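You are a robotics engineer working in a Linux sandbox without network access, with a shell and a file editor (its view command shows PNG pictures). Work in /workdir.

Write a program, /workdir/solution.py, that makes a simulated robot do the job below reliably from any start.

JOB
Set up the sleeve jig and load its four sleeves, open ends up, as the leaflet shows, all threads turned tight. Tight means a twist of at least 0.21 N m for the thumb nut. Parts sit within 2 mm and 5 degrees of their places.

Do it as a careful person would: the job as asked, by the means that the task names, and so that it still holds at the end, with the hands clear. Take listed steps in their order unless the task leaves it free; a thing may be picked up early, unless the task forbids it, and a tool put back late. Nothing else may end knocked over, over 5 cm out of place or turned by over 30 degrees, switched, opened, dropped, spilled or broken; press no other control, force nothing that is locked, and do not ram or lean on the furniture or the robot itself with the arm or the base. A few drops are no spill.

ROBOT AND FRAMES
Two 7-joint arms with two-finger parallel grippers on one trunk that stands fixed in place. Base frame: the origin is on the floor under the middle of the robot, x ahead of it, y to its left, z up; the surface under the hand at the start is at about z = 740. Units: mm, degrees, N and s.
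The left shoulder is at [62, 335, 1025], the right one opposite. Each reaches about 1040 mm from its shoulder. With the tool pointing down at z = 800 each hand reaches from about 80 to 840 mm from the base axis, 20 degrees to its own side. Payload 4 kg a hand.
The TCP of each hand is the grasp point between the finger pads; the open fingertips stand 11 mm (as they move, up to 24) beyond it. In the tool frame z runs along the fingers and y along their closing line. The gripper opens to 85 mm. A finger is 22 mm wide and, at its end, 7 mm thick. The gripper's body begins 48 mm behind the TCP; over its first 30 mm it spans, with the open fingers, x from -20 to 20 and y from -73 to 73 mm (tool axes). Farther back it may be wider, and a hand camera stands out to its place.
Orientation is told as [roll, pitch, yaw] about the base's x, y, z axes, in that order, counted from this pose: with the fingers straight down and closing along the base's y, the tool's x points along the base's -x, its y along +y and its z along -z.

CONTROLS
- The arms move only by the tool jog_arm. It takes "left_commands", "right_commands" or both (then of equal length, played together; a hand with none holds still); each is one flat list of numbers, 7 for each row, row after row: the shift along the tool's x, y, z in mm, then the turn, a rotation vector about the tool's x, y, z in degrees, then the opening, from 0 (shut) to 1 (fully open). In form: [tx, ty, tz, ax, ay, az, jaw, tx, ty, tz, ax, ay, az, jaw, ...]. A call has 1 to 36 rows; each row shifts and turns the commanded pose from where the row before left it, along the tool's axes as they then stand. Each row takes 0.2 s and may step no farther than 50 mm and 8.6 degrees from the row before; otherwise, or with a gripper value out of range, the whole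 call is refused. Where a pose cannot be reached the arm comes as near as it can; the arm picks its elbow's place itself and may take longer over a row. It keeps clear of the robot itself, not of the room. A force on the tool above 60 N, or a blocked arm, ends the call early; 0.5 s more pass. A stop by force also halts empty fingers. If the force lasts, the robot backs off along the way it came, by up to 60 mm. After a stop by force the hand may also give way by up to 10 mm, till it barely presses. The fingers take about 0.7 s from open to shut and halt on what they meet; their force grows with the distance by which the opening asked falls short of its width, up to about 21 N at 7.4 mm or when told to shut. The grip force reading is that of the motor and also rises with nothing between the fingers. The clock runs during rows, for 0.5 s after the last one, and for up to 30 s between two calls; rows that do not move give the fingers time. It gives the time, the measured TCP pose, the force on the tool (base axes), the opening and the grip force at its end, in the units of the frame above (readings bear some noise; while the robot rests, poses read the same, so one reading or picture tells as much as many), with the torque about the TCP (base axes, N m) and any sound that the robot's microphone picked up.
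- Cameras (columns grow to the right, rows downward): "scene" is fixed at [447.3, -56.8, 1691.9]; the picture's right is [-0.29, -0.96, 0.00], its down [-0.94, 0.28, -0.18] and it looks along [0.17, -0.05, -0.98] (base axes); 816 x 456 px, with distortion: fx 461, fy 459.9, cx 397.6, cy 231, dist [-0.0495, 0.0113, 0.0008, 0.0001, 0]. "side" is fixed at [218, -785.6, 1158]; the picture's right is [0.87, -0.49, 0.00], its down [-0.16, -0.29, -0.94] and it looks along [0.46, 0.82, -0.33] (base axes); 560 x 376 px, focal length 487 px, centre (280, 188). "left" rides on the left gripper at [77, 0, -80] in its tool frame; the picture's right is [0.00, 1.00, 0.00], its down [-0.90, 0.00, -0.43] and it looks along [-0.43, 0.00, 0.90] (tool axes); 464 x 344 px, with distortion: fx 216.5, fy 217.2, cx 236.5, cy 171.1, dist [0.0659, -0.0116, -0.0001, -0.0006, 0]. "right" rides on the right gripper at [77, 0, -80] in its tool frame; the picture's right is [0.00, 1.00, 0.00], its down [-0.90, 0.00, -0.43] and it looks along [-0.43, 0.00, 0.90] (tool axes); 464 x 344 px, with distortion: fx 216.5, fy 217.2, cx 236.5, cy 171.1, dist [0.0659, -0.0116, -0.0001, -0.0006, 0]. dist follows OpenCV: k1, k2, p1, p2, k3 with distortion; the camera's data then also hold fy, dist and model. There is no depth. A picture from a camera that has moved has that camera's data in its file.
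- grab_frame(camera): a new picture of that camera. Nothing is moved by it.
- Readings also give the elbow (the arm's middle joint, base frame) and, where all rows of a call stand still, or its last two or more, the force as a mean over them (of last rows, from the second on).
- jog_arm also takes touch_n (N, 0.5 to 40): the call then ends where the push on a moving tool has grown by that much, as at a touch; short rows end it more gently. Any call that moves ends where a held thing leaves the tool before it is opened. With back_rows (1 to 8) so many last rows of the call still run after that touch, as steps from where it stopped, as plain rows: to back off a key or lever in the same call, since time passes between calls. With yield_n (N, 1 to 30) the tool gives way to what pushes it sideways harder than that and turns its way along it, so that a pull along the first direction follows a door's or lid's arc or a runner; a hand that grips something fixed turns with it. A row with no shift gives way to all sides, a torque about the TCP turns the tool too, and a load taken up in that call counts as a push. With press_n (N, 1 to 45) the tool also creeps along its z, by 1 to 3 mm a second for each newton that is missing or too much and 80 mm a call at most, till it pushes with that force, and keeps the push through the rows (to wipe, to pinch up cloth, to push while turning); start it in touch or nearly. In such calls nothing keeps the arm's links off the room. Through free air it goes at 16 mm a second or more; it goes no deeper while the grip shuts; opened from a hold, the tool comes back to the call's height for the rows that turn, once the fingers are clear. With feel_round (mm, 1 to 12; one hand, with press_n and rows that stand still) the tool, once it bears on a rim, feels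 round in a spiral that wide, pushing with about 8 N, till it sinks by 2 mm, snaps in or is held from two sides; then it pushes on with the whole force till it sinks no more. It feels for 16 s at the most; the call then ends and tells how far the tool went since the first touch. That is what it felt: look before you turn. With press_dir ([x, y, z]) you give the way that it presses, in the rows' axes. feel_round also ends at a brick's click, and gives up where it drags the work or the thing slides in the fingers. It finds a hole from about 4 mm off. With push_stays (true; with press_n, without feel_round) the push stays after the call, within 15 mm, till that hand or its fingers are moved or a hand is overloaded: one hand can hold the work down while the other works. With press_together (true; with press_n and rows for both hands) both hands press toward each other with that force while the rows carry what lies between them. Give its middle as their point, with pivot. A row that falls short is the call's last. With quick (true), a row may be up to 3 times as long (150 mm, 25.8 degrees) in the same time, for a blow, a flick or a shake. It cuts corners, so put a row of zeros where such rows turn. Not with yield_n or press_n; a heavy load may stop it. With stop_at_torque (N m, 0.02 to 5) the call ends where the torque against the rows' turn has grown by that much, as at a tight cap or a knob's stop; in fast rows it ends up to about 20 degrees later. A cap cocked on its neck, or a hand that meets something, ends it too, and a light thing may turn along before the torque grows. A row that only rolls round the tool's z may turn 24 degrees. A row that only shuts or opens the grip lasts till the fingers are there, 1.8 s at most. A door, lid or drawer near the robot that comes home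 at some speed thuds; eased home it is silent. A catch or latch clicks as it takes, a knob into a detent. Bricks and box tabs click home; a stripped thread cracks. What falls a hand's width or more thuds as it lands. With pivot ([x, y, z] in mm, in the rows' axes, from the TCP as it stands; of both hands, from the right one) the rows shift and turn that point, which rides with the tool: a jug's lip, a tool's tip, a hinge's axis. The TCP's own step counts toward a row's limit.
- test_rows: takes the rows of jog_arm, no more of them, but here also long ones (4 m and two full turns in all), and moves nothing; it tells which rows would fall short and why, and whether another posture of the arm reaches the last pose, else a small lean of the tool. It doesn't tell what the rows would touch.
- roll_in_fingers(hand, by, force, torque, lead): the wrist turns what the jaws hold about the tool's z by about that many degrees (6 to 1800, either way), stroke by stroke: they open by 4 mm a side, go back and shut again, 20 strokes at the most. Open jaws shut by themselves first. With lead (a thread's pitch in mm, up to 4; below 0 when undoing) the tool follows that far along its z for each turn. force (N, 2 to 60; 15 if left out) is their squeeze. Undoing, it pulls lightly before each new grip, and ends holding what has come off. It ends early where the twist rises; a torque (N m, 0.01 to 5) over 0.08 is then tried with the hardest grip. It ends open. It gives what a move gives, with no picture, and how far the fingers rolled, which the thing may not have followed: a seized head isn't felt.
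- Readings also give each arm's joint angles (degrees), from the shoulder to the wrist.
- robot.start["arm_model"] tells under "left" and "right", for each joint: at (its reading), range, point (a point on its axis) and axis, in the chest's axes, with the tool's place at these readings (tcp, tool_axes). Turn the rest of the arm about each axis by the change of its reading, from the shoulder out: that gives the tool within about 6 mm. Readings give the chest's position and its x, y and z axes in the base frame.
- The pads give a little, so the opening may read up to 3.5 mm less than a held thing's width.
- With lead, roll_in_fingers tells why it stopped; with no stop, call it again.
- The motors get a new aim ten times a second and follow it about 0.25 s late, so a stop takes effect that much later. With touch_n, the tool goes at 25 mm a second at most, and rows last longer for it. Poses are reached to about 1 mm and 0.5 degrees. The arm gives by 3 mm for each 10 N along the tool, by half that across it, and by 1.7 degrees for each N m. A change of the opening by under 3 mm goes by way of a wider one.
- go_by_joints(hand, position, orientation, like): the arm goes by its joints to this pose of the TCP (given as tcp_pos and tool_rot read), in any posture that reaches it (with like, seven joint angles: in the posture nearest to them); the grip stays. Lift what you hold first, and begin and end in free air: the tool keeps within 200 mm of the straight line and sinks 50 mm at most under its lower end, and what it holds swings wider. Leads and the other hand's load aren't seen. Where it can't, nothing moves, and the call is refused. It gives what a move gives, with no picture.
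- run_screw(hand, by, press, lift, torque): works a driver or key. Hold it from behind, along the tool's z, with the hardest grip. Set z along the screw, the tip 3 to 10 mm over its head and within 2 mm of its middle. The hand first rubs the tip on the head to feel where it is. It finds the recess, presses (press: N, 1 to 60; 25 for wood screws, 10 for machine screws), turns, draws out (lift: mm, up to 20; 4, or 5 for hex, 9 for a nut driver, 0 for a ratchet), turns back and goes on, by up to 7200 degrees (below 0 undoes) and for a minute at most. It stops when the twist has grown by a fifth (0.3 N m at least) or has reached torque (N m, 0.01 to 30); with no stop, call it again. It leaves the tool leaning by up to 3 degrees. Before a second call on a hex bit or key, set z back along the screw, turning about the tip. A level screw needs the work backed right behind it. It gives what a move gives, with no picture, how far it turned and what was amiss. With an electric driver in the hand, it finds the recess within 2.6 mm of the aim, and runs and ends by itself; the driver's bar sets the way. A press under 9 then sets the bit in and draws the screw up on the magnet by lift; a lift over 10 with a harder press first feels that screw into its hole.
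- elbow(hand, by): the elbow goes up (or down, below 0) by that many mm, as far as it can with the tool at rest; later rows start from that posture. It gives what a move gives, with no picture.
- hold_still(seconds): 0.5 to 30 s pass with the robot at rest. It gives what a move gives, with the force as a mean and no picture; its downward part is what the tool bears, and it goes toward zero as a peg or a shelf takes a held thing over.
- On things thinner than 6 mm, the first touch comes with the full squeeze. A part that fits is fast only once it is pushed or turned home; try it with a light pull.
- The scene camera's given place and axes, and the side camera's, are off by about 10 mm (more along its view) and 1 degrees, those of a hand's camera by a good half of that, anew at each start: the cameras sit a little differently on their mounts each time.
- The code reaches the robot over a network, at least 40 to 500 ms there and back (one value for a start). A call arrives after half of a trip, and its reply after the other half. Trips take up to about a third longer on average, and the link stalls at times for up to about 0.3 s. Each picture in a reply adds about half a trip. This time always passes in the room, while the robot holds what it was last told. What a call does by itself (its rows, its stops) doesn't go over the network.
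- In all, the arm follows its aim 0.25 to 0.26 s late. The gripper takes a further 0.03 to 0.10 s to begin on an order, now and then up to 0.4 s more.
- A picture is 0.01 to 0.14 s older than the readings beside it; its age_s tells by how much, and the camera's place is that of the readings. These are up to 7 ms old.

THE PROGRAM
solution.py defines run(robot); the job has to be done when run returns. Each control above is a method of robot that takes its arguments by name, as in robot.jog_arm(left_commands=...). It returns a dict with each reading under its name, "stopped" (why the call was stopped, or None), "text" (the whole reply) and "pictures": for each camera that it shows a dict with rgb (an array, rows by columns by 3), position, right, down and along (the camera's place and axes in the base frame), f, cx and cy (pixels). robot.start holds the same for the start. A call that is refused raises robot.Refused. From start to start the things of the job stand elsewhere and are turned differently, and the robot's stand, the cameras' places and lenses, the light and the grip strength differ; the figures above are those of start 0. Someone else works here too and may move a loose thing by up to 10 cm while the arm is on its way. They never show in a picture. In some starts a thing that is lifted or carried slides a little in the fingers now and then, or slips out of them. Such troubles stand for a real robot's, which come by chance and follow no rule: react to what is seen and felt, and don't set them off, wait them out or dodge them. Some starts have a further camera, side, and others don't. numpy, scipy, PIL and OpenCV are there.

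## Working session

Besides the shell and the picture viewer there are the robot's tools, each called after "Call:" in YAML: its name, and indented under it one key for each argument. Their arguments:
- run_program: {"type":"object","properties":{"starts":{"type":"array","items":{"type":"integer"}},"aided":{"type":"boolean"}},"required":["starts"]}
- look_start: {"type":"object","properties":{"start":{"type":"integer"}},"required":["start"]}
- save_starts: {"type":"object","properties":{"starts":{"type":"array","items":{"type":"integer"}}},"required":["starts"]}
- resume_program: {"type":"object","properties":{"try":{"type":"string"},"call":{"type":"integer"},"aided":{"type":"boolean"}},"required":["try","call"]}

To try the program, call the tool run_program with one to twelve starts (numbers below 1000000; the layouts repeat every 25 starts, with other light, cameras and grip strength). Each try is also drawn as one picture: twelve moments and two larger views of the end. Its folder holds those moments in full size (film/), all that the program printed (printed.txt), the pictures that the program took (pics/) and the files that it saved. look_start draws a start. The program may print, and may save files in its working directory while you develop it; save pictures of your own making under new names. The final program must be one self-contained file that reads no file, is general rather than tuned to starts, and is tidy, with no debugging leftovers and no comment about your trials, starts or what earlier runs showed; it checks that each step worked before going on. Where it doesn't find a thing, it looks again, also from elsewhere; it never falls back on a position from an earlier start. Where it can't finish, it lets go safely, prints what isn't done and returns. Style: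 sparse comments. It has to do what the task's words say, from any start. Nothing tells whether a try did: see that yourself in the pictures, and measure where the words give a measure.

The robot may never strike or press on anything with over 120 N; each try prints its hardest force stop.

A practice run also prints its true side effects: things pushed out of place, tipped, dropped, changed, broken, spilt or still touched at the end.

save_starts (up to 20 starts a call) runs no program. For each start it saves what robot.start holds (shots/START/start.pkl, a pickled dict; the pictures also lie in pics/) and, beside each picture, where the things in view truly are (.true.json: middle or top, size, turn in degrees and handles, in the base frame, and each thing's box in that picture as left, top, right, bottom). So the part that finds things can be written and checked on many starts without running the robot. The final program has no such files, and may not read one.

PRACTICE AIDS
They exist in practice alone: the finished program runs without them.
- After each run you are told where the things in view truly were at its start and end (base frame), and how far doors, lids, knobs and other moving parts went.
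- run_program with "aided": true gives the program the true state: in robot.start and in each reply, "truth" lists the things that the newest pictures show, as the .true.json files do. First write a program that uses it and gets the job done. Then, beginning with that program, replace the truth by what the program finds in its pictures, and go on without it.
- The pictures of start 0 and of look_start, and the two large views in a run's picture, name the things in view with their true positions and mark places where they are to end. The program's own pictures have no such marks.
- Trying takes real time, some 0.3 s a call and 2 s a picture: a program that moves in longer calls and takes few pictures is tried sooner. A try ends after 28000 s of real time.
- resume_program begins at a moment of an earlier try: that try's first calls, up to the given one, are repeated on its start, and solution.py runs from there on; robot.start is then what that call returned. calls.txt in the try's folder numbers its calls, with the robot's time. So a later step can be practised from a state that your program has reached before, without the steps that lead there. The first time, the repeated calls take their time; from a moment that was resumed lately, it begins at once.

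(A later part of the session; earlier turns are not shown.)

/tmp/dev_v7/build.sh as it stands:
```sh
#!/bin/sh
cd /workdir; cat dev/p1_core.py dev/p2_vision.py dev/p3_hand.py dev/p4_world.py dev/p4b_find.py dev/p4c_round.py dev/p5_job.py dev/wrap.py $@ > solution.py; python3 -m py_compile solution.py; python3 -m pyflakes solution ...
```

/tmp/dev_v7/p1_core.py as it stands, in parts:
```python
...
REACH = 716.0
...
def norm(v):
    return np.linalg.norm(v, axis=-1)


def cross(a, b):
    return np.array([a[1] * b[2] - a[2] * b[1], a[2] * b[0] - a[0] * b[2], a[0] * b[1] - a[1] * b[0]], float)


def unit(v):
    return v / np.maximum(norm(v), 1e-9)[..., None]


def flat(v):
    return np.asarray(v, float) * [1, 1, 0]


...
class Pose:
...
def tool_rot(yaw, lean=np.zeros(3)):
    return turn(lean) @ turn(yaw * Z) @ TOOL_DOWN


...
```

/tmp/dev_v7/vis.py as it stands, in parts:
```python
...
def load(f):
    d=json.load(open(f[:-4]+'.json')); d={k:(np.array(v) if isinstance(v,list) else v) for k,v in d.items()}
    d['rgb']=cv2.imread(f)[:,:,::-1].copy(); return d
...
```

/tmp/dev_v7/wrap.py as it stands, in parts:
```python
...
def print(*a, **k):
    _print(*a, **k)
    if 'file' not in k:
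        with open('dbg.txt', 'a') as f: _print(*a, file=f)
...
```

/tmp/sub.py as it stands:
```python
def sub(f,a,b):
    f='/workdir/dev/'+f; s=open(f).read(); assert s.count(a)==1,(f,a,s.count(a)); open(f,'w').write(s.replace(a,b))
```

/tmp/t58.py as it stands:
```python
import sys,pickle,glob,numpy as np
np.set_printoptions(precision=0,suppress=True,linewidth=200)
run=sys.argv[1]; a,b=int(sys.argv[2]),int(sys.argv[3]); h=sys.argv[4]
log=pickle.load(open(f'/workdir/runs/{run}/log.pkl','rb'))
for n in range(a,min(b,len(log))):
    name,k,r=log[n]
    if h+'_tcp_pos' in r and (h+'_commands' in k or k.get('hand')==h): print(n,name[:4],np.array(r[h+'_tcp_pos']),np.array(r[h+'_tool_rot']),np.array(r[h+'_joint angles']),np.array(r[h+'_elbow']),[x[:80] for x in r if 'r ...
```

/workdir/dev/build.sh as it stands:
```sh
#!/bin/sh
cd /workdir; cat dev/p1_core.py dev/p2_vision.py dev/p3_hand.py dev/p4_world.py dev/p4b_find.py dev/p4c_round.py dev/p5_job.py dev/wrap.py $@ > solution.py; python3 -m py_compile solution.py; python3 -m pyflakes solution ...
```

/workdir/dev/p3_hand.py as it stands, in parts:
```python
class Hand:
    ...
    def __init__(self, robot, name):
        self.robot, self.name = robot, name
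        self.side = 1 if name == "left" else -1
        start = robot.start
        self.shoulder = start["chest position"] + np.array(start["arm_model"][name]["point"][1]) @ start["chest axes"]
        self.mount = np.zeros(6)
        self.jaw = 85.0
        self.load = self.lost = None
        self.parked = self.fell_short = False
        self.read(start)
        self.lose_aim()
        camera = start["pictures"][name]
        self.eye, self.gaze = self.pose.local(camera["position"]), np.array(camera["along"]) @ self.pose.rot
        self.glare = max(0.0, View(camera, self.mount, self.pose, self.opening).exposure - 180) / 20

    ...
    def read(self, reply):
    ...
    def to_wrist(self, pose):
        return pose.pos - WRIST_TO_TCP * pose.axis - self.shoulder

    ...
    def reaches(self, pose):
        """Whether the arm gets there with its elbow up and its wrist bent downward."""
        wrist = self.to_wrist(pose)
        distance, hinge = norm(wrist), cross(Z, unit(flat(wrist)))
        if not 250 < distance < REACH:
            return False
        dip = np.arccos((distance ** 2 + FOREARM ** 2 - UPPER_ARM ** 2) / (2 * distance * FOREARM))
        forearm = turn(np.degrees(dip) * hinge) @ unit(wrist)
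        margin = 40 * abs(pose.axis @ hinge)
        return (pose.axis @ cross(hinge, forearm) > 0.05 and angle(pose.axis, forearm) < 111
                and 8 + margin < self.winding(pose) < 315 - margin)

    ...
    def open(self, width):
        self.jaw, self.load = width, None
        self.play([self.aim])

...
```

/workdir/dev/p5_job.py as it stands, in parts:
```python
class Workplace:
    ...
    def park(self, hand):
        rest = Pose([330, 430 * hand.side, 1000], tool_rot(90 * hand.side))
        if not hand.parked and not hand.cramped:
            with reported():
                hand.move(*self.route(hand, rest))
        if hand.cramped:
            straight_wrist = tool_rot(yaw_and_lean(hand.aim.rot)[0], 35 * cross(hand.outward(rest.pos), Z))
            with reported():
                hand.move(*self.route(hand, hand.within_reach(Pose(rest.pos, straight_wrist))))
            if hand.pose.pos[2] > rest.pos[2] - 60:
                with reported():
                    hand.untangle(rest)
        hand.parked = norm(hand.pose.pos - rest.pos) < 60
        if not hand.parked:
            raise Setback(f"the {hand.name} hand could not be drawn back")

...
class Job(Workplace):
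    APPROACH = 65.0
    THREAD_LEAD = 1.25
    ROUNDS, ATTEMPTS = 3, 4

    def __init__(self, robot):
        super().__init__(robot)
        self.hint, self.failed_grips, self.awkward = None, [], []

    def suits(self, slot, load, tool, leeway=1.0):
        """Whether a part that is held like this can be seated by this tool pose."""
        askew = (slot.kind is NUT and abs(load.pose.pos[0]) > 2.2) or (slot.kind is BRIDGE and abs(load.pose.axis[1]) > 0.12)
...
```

```bash
cd /workdir; grep -n "" runs/026_start2116/dbg.txt | sed -n '24,112p' | cut -c1-185
```

```text
24:[43 103] seated? blue nest 74 mm left of the middle [ 0.3 -0.2  0.4] 0.8 1.0 open 3.1 truth-est [ 0.3  0.2 -0.4] tilt 0 yaw 114.0
25:[43 103] ----- red nest 30 mm left of the middle
26:[43 103] cost -26.78
27:[43 103] grip plan left [482.7  61.7 778.9] 45.0 [-7.1  7.1  0. ] (22.0, 40) slant 10.0
28:[45 106] examined red nest [481.7  61.  753. ] [0. 0. 1.] 0.72 0.83 truth-est [0.3 0.  0. ] tilt 0 yaw -105.0
29:red nest 30 mm left of the middle: the red nest slipped out of the fingers
30:[52 120] ----- red nest 30 mm left of the middle
31:[53 120] seated? red nest 30 mm left of the middle [ 0.  -0.  -8.4] 0.41 0.0 open -2.53 truth-est [-95.4 -12.  -24.6] tilt 0 yaw 93.0
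32:[59 136] seated? red nest 30 mm left of the middle [ 0.4  0.  -9.2] 0.28 0.0 open -1.44 truth-est [-95.8 -12.  -23.7] tilt 0 yaw 93.0
33:red nest 30 mm left of the middle: the red nest is not seated
34:[61 139] ----- red nest 30 mm left of the middle
35:[69 164] inspected red nest [554.2  80.6 748.7] [558.2  73.6 753. ] [-0. -0. -1.] 0.67 truth-est [-0.2  0.4  0. ] tilt 180 yaw 10.0
36:[69 164] ends [0.0, np.float64(-1.090484698775734)]
37:[71 168] ends [0.0, np.float64(-1.0409712995750862)]
38:[71 168] rests [558.2  73.6 753. ] [-0. -0. -1.] truth-est [-0.2  0.4  0. ] tilt 180 yaw 10.0
39:[71 168] cost 5.6
40:[71 168] grip plan left [559.6 -49.1 778.9] -105.0 [-9.7  2.6  0. ] (22.0, 40) slant 10.0
41:[73 172] examined red nest [559.4 -52.3 752.9] [-0.  0.  1.] 0.81 0.82 truth-est [-0.4  0.3  0.1] tilt 0 yaw 93.0
42:[81 184] kept 0.57 slid 0.57 [ 0.1 -0.1  0. ] [0. 0. 0.] 0.0
43:[81 184] held red nest [ 0.1 -0.1  0. ] [-0.2  0.3  0. ] truth-est [0.4 0.5 0.1] tilt 0 yaw 107.0 jig [ 0.3 -0.1  0. ] -0.03 0.77
44:[83 188] gap -0.04 [0.1 0.1 0.7]
45:[86 192] seated? red nest 30 mm left of the middle [ 0.6  0.  -0.1] 0.65 1.0 open 0.73 truth-est [0.  0.  0.1] tilt 0 yaw 107.0
46:[86 192] ----- blue nest 30 mm right of the middle
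47:[86 192] cost -51.57
48:[86 192] grip plan left [739.6 144.7 778.9] -74.99 [-9.6 -2.6  0. ] (22.0, 40) slant 10.0
49:[88 195] examined blue nest [740.5 142.3 753. ] [-0. -0.  1.] 0.82 1.0 truth-est [0.5 0.7 0. ] tilt 0 yaw 116.0
50:[97 215] kept 0.74 slid 0.75 [-0.4  0.   0. ] [-0.  -0.6  0. ] 0.35
51:[97 215] held blue nest [-0.2  0.1 -0.1] [ 0.2 -0.  -0. ] truth-est [-0.2 -0.4  0.1] tilt 1 yaw -168.0 jig [0.5 0.2 0. ] 0.01 0.81
52:[99 219] gap 0.12 [-0.2  1.  -0.1]
53:[102 222] seated? blue nest 30 mm right of the middle [ 0.  -0.   1.4] 0.7 1.0 open 2.65 truth-est [ 0.6  0.  -1.4] tilt 0 yaw -168.0
54:[102 222] ----- red nest 74 mm right of the middle
55:[102 222] cost 427.97
56:[102 222] grip plan left [545.8  66.4 766.7] 30.0 [ 21.  -36.4   0. ] (22.0, 40) slant 138.0
57:[104 228] examined red nest [557.3  73.3 752.9] [ 0. -0. -1.] 0.64 0.92 truth-est [0.7 0.7 0.1] tilt 180 yaw 10.0
58:[111 237] kept 0.8 slid 0.86 [-0.9 -0.2 -0.8] [ 0.1 -3.4 -0.1] 2.42
59:[111 237] set aside 90 [ 434.3 -125.8  740. ] 59.96 [-42.   24.3   0. ]
60:[115 256] ----- red nest 74 mm right of the middle
61:[115 256] cost 247.58
62:[115 256] grip plan left [ 427.9 -136.9  766.2] 60.0 [ 36.4 -21.    0. ] (22.0, 40) slant 48.0
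63:red nest 74 mm right of the middle: the left hand was stopped: out of reach
64:the left hand was stopped: out of reach
65:[118 262] ----- red nest 74 mm right of the middle
66:[118 262] cost 325.73
67:[118 262] grip plan left [ 427.9 -136.9  766.2] 60.0 [ 36.4 -21.    0. ] (22.0, 40) slant 48.0
68:red nest 74 mm right of the middle: the left hand was stopped: out of reach
69:the left hand was stopped: out of reach
70:[123 277] ----- red nest 74 mm right of the middle
71:[123 277] cost 331.64
72:[123 277] grip plan left [ 423.3 -134.3  773.9] 71.75 [ 25.7 -42.8   0. ] (22.0, 33) slant 48.0
73:[127 291] examined red nest [ 434.1 -126.   750.9] [-0.5 -0.9  0. ] 0.83 0.97 truth-est [ 0.9 -0.   0.1] tilt 90 yaw -30.0
74:red nest 74 mm right of the middle: the red nest slipped out of the fingers
75:[133 301] ----- red nest 74 mm right of the middle
76:[141 319] inspected red nest [ 451.3 -126.8  748. ] [ 451.2 -128.5  751. ] [-0.7 -0.7  0. ] 0.64 truth-est [-0.2 -0.5  0. ] tilt 90 yaw -47.0
77:[141 319] ends [np.float64(-1.1888899680302683), np.float64(-1.2298741746817168)]
78:[143 326] ends [np.float64(1.9416977304654435), np.float64(-1.2298741746817168)]
79:[143 326] ends [np.float64(1.9416977304654435), np.float64(-1.2298741746817168)]
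80:[143 326] rests [ 451.2 -128.5  751. ] [-0.7 -0.7  0. ] truth-est [-0.2 -0.5  0. ] tilt 90 yaw -47.0
81:[143 326] cost 289.24
82:[143 326] grip plan left [ 444.1 -135.3  766.2] 44.06 [ 29.2 -30.2   0. ] (22.0, 40) slant 48.0
83:[145 329] examined red nest [ 450.7 -128.6  751. ] [-0.7 -0.7  0. ] 0.78 0.96 truth-est [ 0.3 -0.4  0. ] tilt 90 yaw -47.0
84:[152 338] kept 0.78 slid 0.81 [2.9 0.  1.1] [-0.  16.3 -0. ] 11.81
85:[152 338] set aside 0 [ 434.3 -125.8  740. ] 75.01 [-45.9  12.3   0. ]
86:[156 349] ----- red nest 74 mm right of the middle
87:[156 349] cost 32.86
88:[156 349] grip plan right [ 434.3 -125.8  777.4] -45.0 [-0. -0.  0.] (22.0, 40) slant 0.0
89:[159 357] examined red nest [ 434.6 -124.9  752.9] [-0.  0.  1.] 0.49 0.72 truth-est [ 0.4 -0.1  0.1] tilt 0 yaw -74.0
90:[167 370] kept 0.54 slid 0.53 [-0.8  0.  -0. ] [-0.1 -4.3 -0. ] 3.35
91:[167 370] held red nest [ 0. -0.  0.] [ 0.1  0.  -0. ] truth-est [ 0.  -0.6  0.5] tilt 0 yaw -89.0 jig [ 0.5 -0.5  0. ] -0.06 0.66
92:[169 374] gap -0.16 [-0.3  0.2  0.9]
93:[172 377] seated? red nest 74 mm right of the middle [ 0.1  0.  -0. ] 0.53 1.0 open 1.03 truth-est [0.6 0.  0.1] tilt 0 yaw -89.0
94:[172 377] ----- guide bridge
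95:[172 377] cost 208.78
96:[172 377] grip plan right [795.  -71.6 775.4] -81.17 [ 13.6 -10.1   0. ] (np.float64(31.280714367035785), 49) slant 15.57
97:[174 380] examined guide bridge [797.3 -69.  759.3] [-0. -0.  1.] 0.6 1.0 truth-est [-0.3  0.  -0.3] tilt 0 yaw -83.0
98:[182 391] kept 0.75 slid 0.75 [-0.2  0.1 -0.1] [0. 0. 0.] 0.0
99:[182 391] set aside 0 [ 434.2 -237.8  740. ] 91.13 [-12.  10.   0.]
100:[187 408] ----- guide bridge
101:[187 408] cost 75.11
102:[187 408] grip plan right [ 434.2 -237.8  764.1] 90.0 [ 0. -0.  0.] (np.float64(30.0), 48) slant 0.0
103:[189 411] examined guide bridge [ 433.4 -238.3  745.7] [-0.  0.  1.] 0.71 1.0 truth-est [ 0.6  0.3 -0.7] tilt 0 yaw 90.0
104:guide bridge: the guide bridge slipped out of the fingers
105:[196 425] ----- guide bridge
106:[197 425] seated? guide bridge [ 0.   0.  -7.9] 0.05 0.82 open 1.0 truth-est [-101.4  -76.   -61.1] tilt 0 yaw 90.0
107:[203 438] seated? guide bridge [-0.1  0.2 -9.2] 0.1 0.56 open 1.0 truth-est [-101.3  -76.1  -59.8] tilt 0 yaw 90.0
108:guide bridge: the guide bridge is not seated
109:[205 442] ----- guide bridge
110:[209 449] bridge [ 551.9 -147.7  743.5] [-0.1  5.4  0.4] 0.57 truth-est [1.1 1.7 1.5] tilt 0 yaw 90.0
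111:[209 449] cost 97.48
112:[209 449] grip plan right [ 552.  -147.7  761.2] 90.43 [-0.1  0.4  0. ] (np.float64(30.757398370229225), 49) slant 0.0
```

```bash
cd /workdir; sed -n '112,133p' runs/026_start2116/calls.log | cut -c1-420 | grep -v " grab"; python3 /tmp/t58.py 026_start2116 108 133 left 2>&1 | cut -c1-150
```

```text
112 250.0 l jog_  [440.5 -113.9 786.9] [0.0 48.4 60.1] F [0.4 -0.5 -0.5] Tz -0.02 o 21.8 j7 98.2 
113 252.8 l jog_ {'touch_n': 2.5} [440.7 -114.5 766.1] [-0.1 48.4 60.0] F [0.6 0.2 0.5] Tz 0.0 o 21.8 j7 99.2 {'stopped': 'stopped in row 11 (left hand): the force on the tool changed by as much as was asked; the commanded pose now l'}
114 253.8 l jog_  [440.7 -114.6 766.0] [-0.1 48.4 59.5] F [0.2 -0.8 0.2] Tz 0.0 o 31.3 j7 99.4 
115 256.0 l jog_  [451.8 -94.9 816.5] [-0.1 48.4 59.5] F [0.7 -0.3 0.9] Tz 0.01 o 31.3 j7 97.7 
116 259.9 l jog_  [404.1 -154.3 814.6] [-0.4 -35.2 60.2] F [-0.1 -0.3 0.1] Tz 0.01 o 39.9 j7 46.4 {'left hand out of reach, approached as far as the arm can': 'row 13 (row 13: the arm would meet the other arm; short by 4.0 mm and 4.0 degrees)'}
117 260.9 l jog_  [404.2 -153.9 814.2] [-0.3 -35.1 60.2] F [0.0 0.5 1.2] Tz 0.0 o 39.9 j7 46.5 
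118 261.7 l jog_  [404.1 -154.0 815.3] [-0.3 -35.1 60.2] F [-1.2 0.0 -0.5] Tz 0.01 o 39.9 j7 46.5 {'left hand out of reach, approached as far as the arm can': 'row 1 (row 1: the arm would meet the other arm; short by 5.0 mm and 0.0 degrees)'}
119 267.1 l jog_  [362.1 441.4 1000.8] [-24.3 -25.4 65.7] F [0.2 -0.6 0.3] Tz 0.0 o 39.9 j7 85.6 
120 270.8 l go_b {'position': [330.0, 430.0, 1000.0], 'orientation': [0, 0, 90.0], 'like': [-25.0, 1.0, -5.0, 115.0, 0.0, 64.0, 110.0]} [330.2 429.8 1000.1] [-0.1 0.0 90.0] F [0.2 -0.2 -0.1] Tz 0.05 o 39.9 j7 110.6 
121 275.0 l jog_  [398.0 -137.1 820.7] [-0.9 -40.5 61.5] F [0.2 0.2 -0.3] Tz 0.02 o 39.9 j7 40.6 {'left hand out of reach, approached as far as the arm can': 'row 16 (row 16: the arm would meet the other arm; short by 8.0 mm and 1.0 degrees)'}
122 275.9 l jog_  [398.0 -137.1 820.9] [-1.0 -40.4 61.5] F [0.2 0.6 -0.5] Tz 0.01 o 39.9 j7 40.5 
123 276.9 l jog_  [398.0 -137.1 820.9] [-1.0 -40.4 61.5] F [-0.3 1.0 -0.6] Tz 0.01 o 39.9 j7 40.5 {'left hand out of reach, approached as far as the arm can': 'row 1 (row 1: the arm would meet the other arm; short by 5.0 mm and 0.0 degrees)'}
124 282.4 l jog_  [361.3 440.2 1002.7] [-25.2 -25.3 66.9] F [1.0 -1.0 -0.7] Tz -0.02 o 33.1 j7 90.0 
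125 285.8 l go_b {'position': [330.0, 430.0, 1000.0], 'orientation': [0, 0, 90.0], 'like': [-25.0, 1.0, -5.0, 115.0, 0.0, 64.0, 110.0]} [330.1 430.4 999.8] [0.1 0.1 90.0] F [-0.1 -0.4 -0.5] Tz -0.04 o 33.1 j7 110.9 
126 290.8 l jog_  [380.7 -160.0 815.1] [-37.9 -35.4 84.4] F [-0.2 -0.2 0.6] Tz 0.01 o 33.1 j7 5.1 
128 292.4 l jog_  [402.2 -146.4 795.0] [-37.8 -35.2 83.8] F [0.2 0.6 -0.2] Tz 0.02 o 33.1 j7 3.8 
129 295.0 l jog_ {'touch_n': 5} [423.4 -133.8 773.8] [-37.8 -35.3 83.8] F [0.7 -0.8 0.2] Tz 0.0 o 33.1 j7 2.8 
130 296.3 l jog_  [423.6 -134.0 774.3] [-37.6 -35.7 83.7] F [-0.5 -0.1 1.3] Tz 0.0 o 20.5 j7 3.4 
131 297.8 l jog_  [423.8 -134.3 790.0] [-37.7 -35.6 83.7] F [-1.0 -1.2 0.6] Tz 0.04 o 0.1 j7 4.4 {'stopped': 'stopped in row 4 (left hand): the held thing left the tool; the commanded pose is now the measured one'}
132 298.8 l jog_  [423.3 -134.0 789.2] [-37.6 -35.7 83.7] F [0.5 0.3 0.7] Tz 0.01 o 8.1 j7 4.4 
133 300.9 l jog_  [405.4 -145.1 835.7] [-37.6 -35.7 83.7] F [-0.2 -0.5 0.3] Tz 0.02 o 8.1 j7 7.3 
108 jog_ [545.  66. 806.] [ -0. -42.  30.] [ 61.  49.  18. 101.  53.  36.  54.] [ 220.   51. 1299.] []
110 jog_ [545.  66. 820.] [ -0. -42.  30.] [ 61.  47.  17. 101.  52.  38.  56.] [ 217.   58. 1309.] []
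112 jog_ [ 440. -114.  787.] [ 0. 48. 60.] [  1.  71. -49.  82.  -3.  42.  98.] [ 455.  329. 1163.] []
113 jog_ [ 441. -114.  766.] [-0. 48. 60.] [  1.  73. -49.  82.  -3.  40.  99.] [ 460.  327. 1152.] []
114 jog_ [ 441. -115.  766.] [-0. 48. 60.] [  2.  74. -49.  81.  -2.  41.  99.] [ 462.  324. 1150.] []
115 jog_ [452. -95. 816.] [-0. 48. 60.] [ -1.  68. -50.  82.  -3.  46.  98.] [ 449.  348. 1184.] []
116 jog_ [ 404. -154.  815.] [ -0. -35.  60.] [67. 69. -3. 42. 29. 93. 46.] [ 215.  -31. 1175.] ['left hand out of reach, approached as far as the arm
117 jog_ [ 404. -154.  814.] [ -0. -35.  60.] [67. 69. -3. 42. 29. 93. 46.] [ 215.  -31. 1175.] []
118 jog_ [ 404. -154.  815.] [ -0. -35.  60.] [67. 69. -3. 42. 29. 93. 46.] [ 213.  -34. 1176.] ['left hand out of reach, approached as far as the arm
119 jog_ [ 362.  441. 1001.] [-24. -25.  66.] [ 40. -25.  39. 140.  50.  35.  86.] [ -73.  451. 1406.] []
120 go_b [ 330.  430. 1000.] [-0.  0. 90.] [-16.   0.   5. 115.  -0.  64. 111.] [  63.  336. 1447.] []
121 jog_ [ 398. -137.  821.] [ -1. -40.  62.] [ 66.  70. -13.  43.  40.  98.  41.] [ 229.  -28. 1172.] ['left hand out of reach, approached as far as 
122 jog_ [ 398. -137.  821.] [ -1. -40.  62.] [ 66.  70. -13.  43.  40.  98.  40.] [ 229.  -26. 1173.] []
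123 jog_ [ 398. -137.  821.] [ -1. -40.  62.] [ 66.  70. -13.  43.  40.  98.  40.] [ 229.  -26. 1173.] ['left hand out of reach, approached as far as 
124 jog_ [ 361.  440. 1003.] [-25. -25.  67.] [ 32. -24.  35. 141.  45.  31.  90.] [ -75.  424. 1412.] []
125 go_b [ 330.  430. 1000.] [ 0.  0. 90.] [-17.   1.   4. 115.  -0.  64. 111.] [  64.  336. 1445.] []
126 jog_ [ 381. -160.  815.] [-38. -35.  84.] [76. 64. -7. 64. 53. 82.  5.] [ 160.  -37. 1205.] []
128 jog_ [ 402. -146.  795.] [-38. -35.  84.] [74. 65. -7. 68. 54. 78.  4.] [ 176.  -36. 1207.] []
129 jog_ [ 423. -134.  774.] [-38. -35.  84.] [72. 66. -6. 69. 56. 74.  3.] [ 186.  -33. 1194.] []
130 jog_ [ 424. -134.  774.] [-38. -36.  84.] [72. 66. -6. 69. 56. 75.  3.] [ 182.  -36. 1193.] []
131 jog_ [ 424. -134.  790.] [-38. -36.  84.] [72. 65. -6. 69. 55. 75.  4.] [ 182.  -29. 1201.] []
132 jog_ [ 423. -134.  789.] [-38. -36.  84.] [72. 65. -6. 69. 55. 75.  4.] [ 185.  -26. 1204.] []
```

```bash
cd /workdir; python3 - <<'E'
exec(open('/tmp/sub.py').read())
sub('p3_hand.py','''        self.mount = np.zeros(6)
        self.jaw = 85.0
''','''        self.rest = Pose([330, 430 * self.side, 1000], tool_rot(90 * self.side))
        self.mount = np.zeros(6)
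        self.jaw = 85.0
''')
sub('p3_hand.py','''        """Whether the arm gets there with its elbow up and its wrist bent downward."""
        wrist = self.to_wrist(pose)
        distance, hinge = norm(wrist), cross(Z, unit(flat(wrist)))
        if not 250 < distance < REACH:
''','''        """Whether the arm gets there with its elbow up, its wrist bent downward and clear of the other hand's resting place."""
        wrist = self.to_wrist(pose)
        distance, hinge = norm(wrist), cross(Z, unit(flat(wrist)))
        if not 250 < distance < REACH or norm(flat(self.shoulder + wrist - self.rest.pos * [1, -1, 1])) < 190:
''')
sub('p5_job.py','''        rest = Pose([330, 430 * hand.side, 1000], tool_rot(90 * hand.side))
''','''        rest = hand.rest
''')
sub('p5_job.py','ROUNDS, ATTEMPTS = 3, 4','ROUNDS, ATTEMPTS = 3, 5')
E
sh dev/build.sh
cat runs/01[3-6]_*/printed.txt runs/02[3-6]_*/printed.txt | grep -E "^[a-z].*: the " | sed 's/^[^:]*: //' | sort | uniq -c | sort -rn; ls -d runs/01[3-6]_* runs/02[3-6]_* | wc -l; for d in runs/01[3-6]_* runs/02[3-6]_*; do n=$(grep -c "slipped out" $d/printed.txt); [ $n -gt 0 ] && echo -n "${d#runs/}:$n "; done; echo; grep -h "stopped\|roll" runs/02[56]_*/calls.log | grep " roll " | grep -o "'stopped': '[^']*'" | sort | uniq -c
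```

```text
     26 the guide bridge could not be gripped where it was
     10 the fingers missed the guide bridge
      9 the right hand was stopped: stopped in row 8 (right hand): the arm was blocked; the commanded pose is now the measured one
      8 the guide bridge is not as it was seen
      6 the thumb nut slipped out of the fingers
      6 the left hand was stopped: out of reach
      6 the fingers missed the thumb nut
      6 the aluminium sleeve is not as it was seen
      4 the red nest slipped out of the fingers
      4 the guide bridge slipped out of the fingers
      4 the fingers missed the red nest
      3 the thumb nut has left its stud
      3 the guide bridge is not seated
      3 the fingers missed the blue nest
      2 the thumb nut is not as it was seen
      2 the red nest has slid too far in the fingers
      2 the blue nest slipped out of the fingers
      1 the right hand was stopped: stopped in row 4 (right hand): the arm was blocked; the commanded pose is now the measured one
      1 the right hand was stopped: out of reach
      1 the red nest is not seated
      1 the fingers missed the aluminium sleeve
      1 the fingers met something beside the red nest
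      1 the fingers met something beside the guide bridge
      1 the fingers met something beside the blue nest
      1 the blue nest is not as it was seen
      1 the aluminium sleeve is not seated
      1 the aluminium sleeve could not be gripped where it was
      1 the aluminium sleeve 30 mm right of the middle does not go in
      1 stopped in row 3 (right hand): the arm was blocked; the commanded pose is now the measured one
70
014_start36:9 014_start40:1 015_start40:1 016_start51:1 023_start6:1 024_start2024:3 025_start2103:1 025_start2109:1 026_start2116:3 026_start2117:2 026_start2118:1 026_start2122:1 
      1 'stopped': 'the grip shut on nothing'
     48 'stopped': 'the twist at the wrist rose to the torque asked for'
```

```bash
cd /workdir; python3 - <<'E'
import glob,pickle,numpy as np
rows=[]
for d in sorted(glob.glob('runs/02[356]_*')):
    log=pickle.load(open(d+'/log.pkl','rb'))
    for i,(n,k,r) in enumerate(log):
        if n=='jog_arm' and 'stop_at_torque' in k and r['stopped']:
            h='left' if 'left_commands' in k else 'right'
            j=max(q for q in range(i) if log[q][0]=='roll_in_fingers')
            rr=log[j][2]; b=log[i-1][2]
            rows.append((r[h+'_tcp_pos'][2], r[h+'_wrist_force'][2], b[h+'_wrist_force'][2], float(r['stopped'].split('row ')[1].split()[0]), 'rose' in (rr['stopped'] or ''), r[h+'_ft_torque'][2]-b[h+'_ft_torque'][2]))
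a=np.array(rows,float); np.set_printoptions(precision=2,suppress=True,linewidth=200)
print(len(a)); 
for c,n in enumerate(['z','Fz after','Fz before','row','rose','dT']): print(n,np.percentile(a[:,c],[0,5,25,50,75,95,100]))
E
grep -l "left its stud" runs/01[3-6]_*/printed.txt runs/02*/printed.txt; python3 - <<'E'
import pickle
log=pickle.load(open('/workdir/runs/026_start2124/log.pkl','rb'))
print(log[177][2].keys())
print({k:v for k,v in log[177][2].items() if k.startswith('right_j') or k=='stopped'}, log[176][2]['right_joint angles'])
print(log[207][2]['text'][:900])
E
```

```text
64
z [842.9  843.01 843.6  843.9  844.2  844.4  852.5 ]
Fz after [-0.8  -0.67 -0.1   0.2   0.5   1.58  2.3 ]
Fz before [-0.7  -0.39  0.    0.45  0.8   1.67  3.6 ]
row [ 2.    2.    2.    3.    3.    8.85 15.  ]
rose [0. 1. 1. 1. 1. 1. 1.]
dT [-0.38 -0.28 -0.22 -0.16 -0.11  0.    0.12]
runs/014_start36/printed.txt
runs/026_start2124/printed.txt
dict_keys(['stopped', 'text', 'clock', 'left_tcp_pos', 'left_tool_rot', 'left_wrist_force', 'left_mean force', 'left_ft_torque', 'left_opening', 'left_gripper_force', 'left_joint angles', 'left_elbow', 'right_tcp_pos', 'right_tool_rot', 'right_wrist_force', 'right_mean force', 'right_ft_torque', 'right_opening', 'right_gripper_force', 'right_joint angles', 'right_elbow', 'chest position', 'chest axes', 'fingers rolled', 'strokes', 'truth', 'pictures'])
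{'stopped': 'the grip shut on nothing', 'right_joint angles': [33.4, 42.0, 36.1, 92.4, -29.8, 55.7, 90.9]} [30.6, 41.3, 34.9, 92.9, -27.7, 54.4, -117.0]
clock: 990.0
left_tcp_pos: [331.6, 429.6, 1002.1]
left_tool_rot: [0.2, 0.0, 89.6]
left_wrist_force: [0.6, -0.3, -0.4]
left_ft_torque: [0.02, 0.03, 0.01]
left_opening: 30.7
left_gripper_force: 0.0
left_joint angles: [-32.0, 1.1, -11.7, 114.1, 0.3, 64.9, 110.5]
left_elbow: [63.5, 336.4, 1445.1]
right_tcp_pos: [555.3, -248.9, 852.5]
right_tool_rot: [1.1, 0.3, 81.9]
right_wrist_force: [1.5, -0.4, 0.6]
right_ft_torque: [-0.03, -0.09, 0.03]
right_opening: 27.3
right_gripper_force: 21.7
right_joint angles: [24.8, 39.7, 25.7, 90.5, -19.6, 55.5, -90.9]
right_elbow: [307.9, -221.1, 1346.0]
right joints allow a turn about the tool's z of: [110.0, -330.0]
chest position: [-0.1, -0.2, 1024.6]
chest axes: [[1.0, 0.0, 0.0], [0.0, 1.0, 0.0], [0.0, 0.0, 1.0]]
stopped in row 5 (right hand): the torque grew by the amount asked; the commanded pose is now the measured one
```

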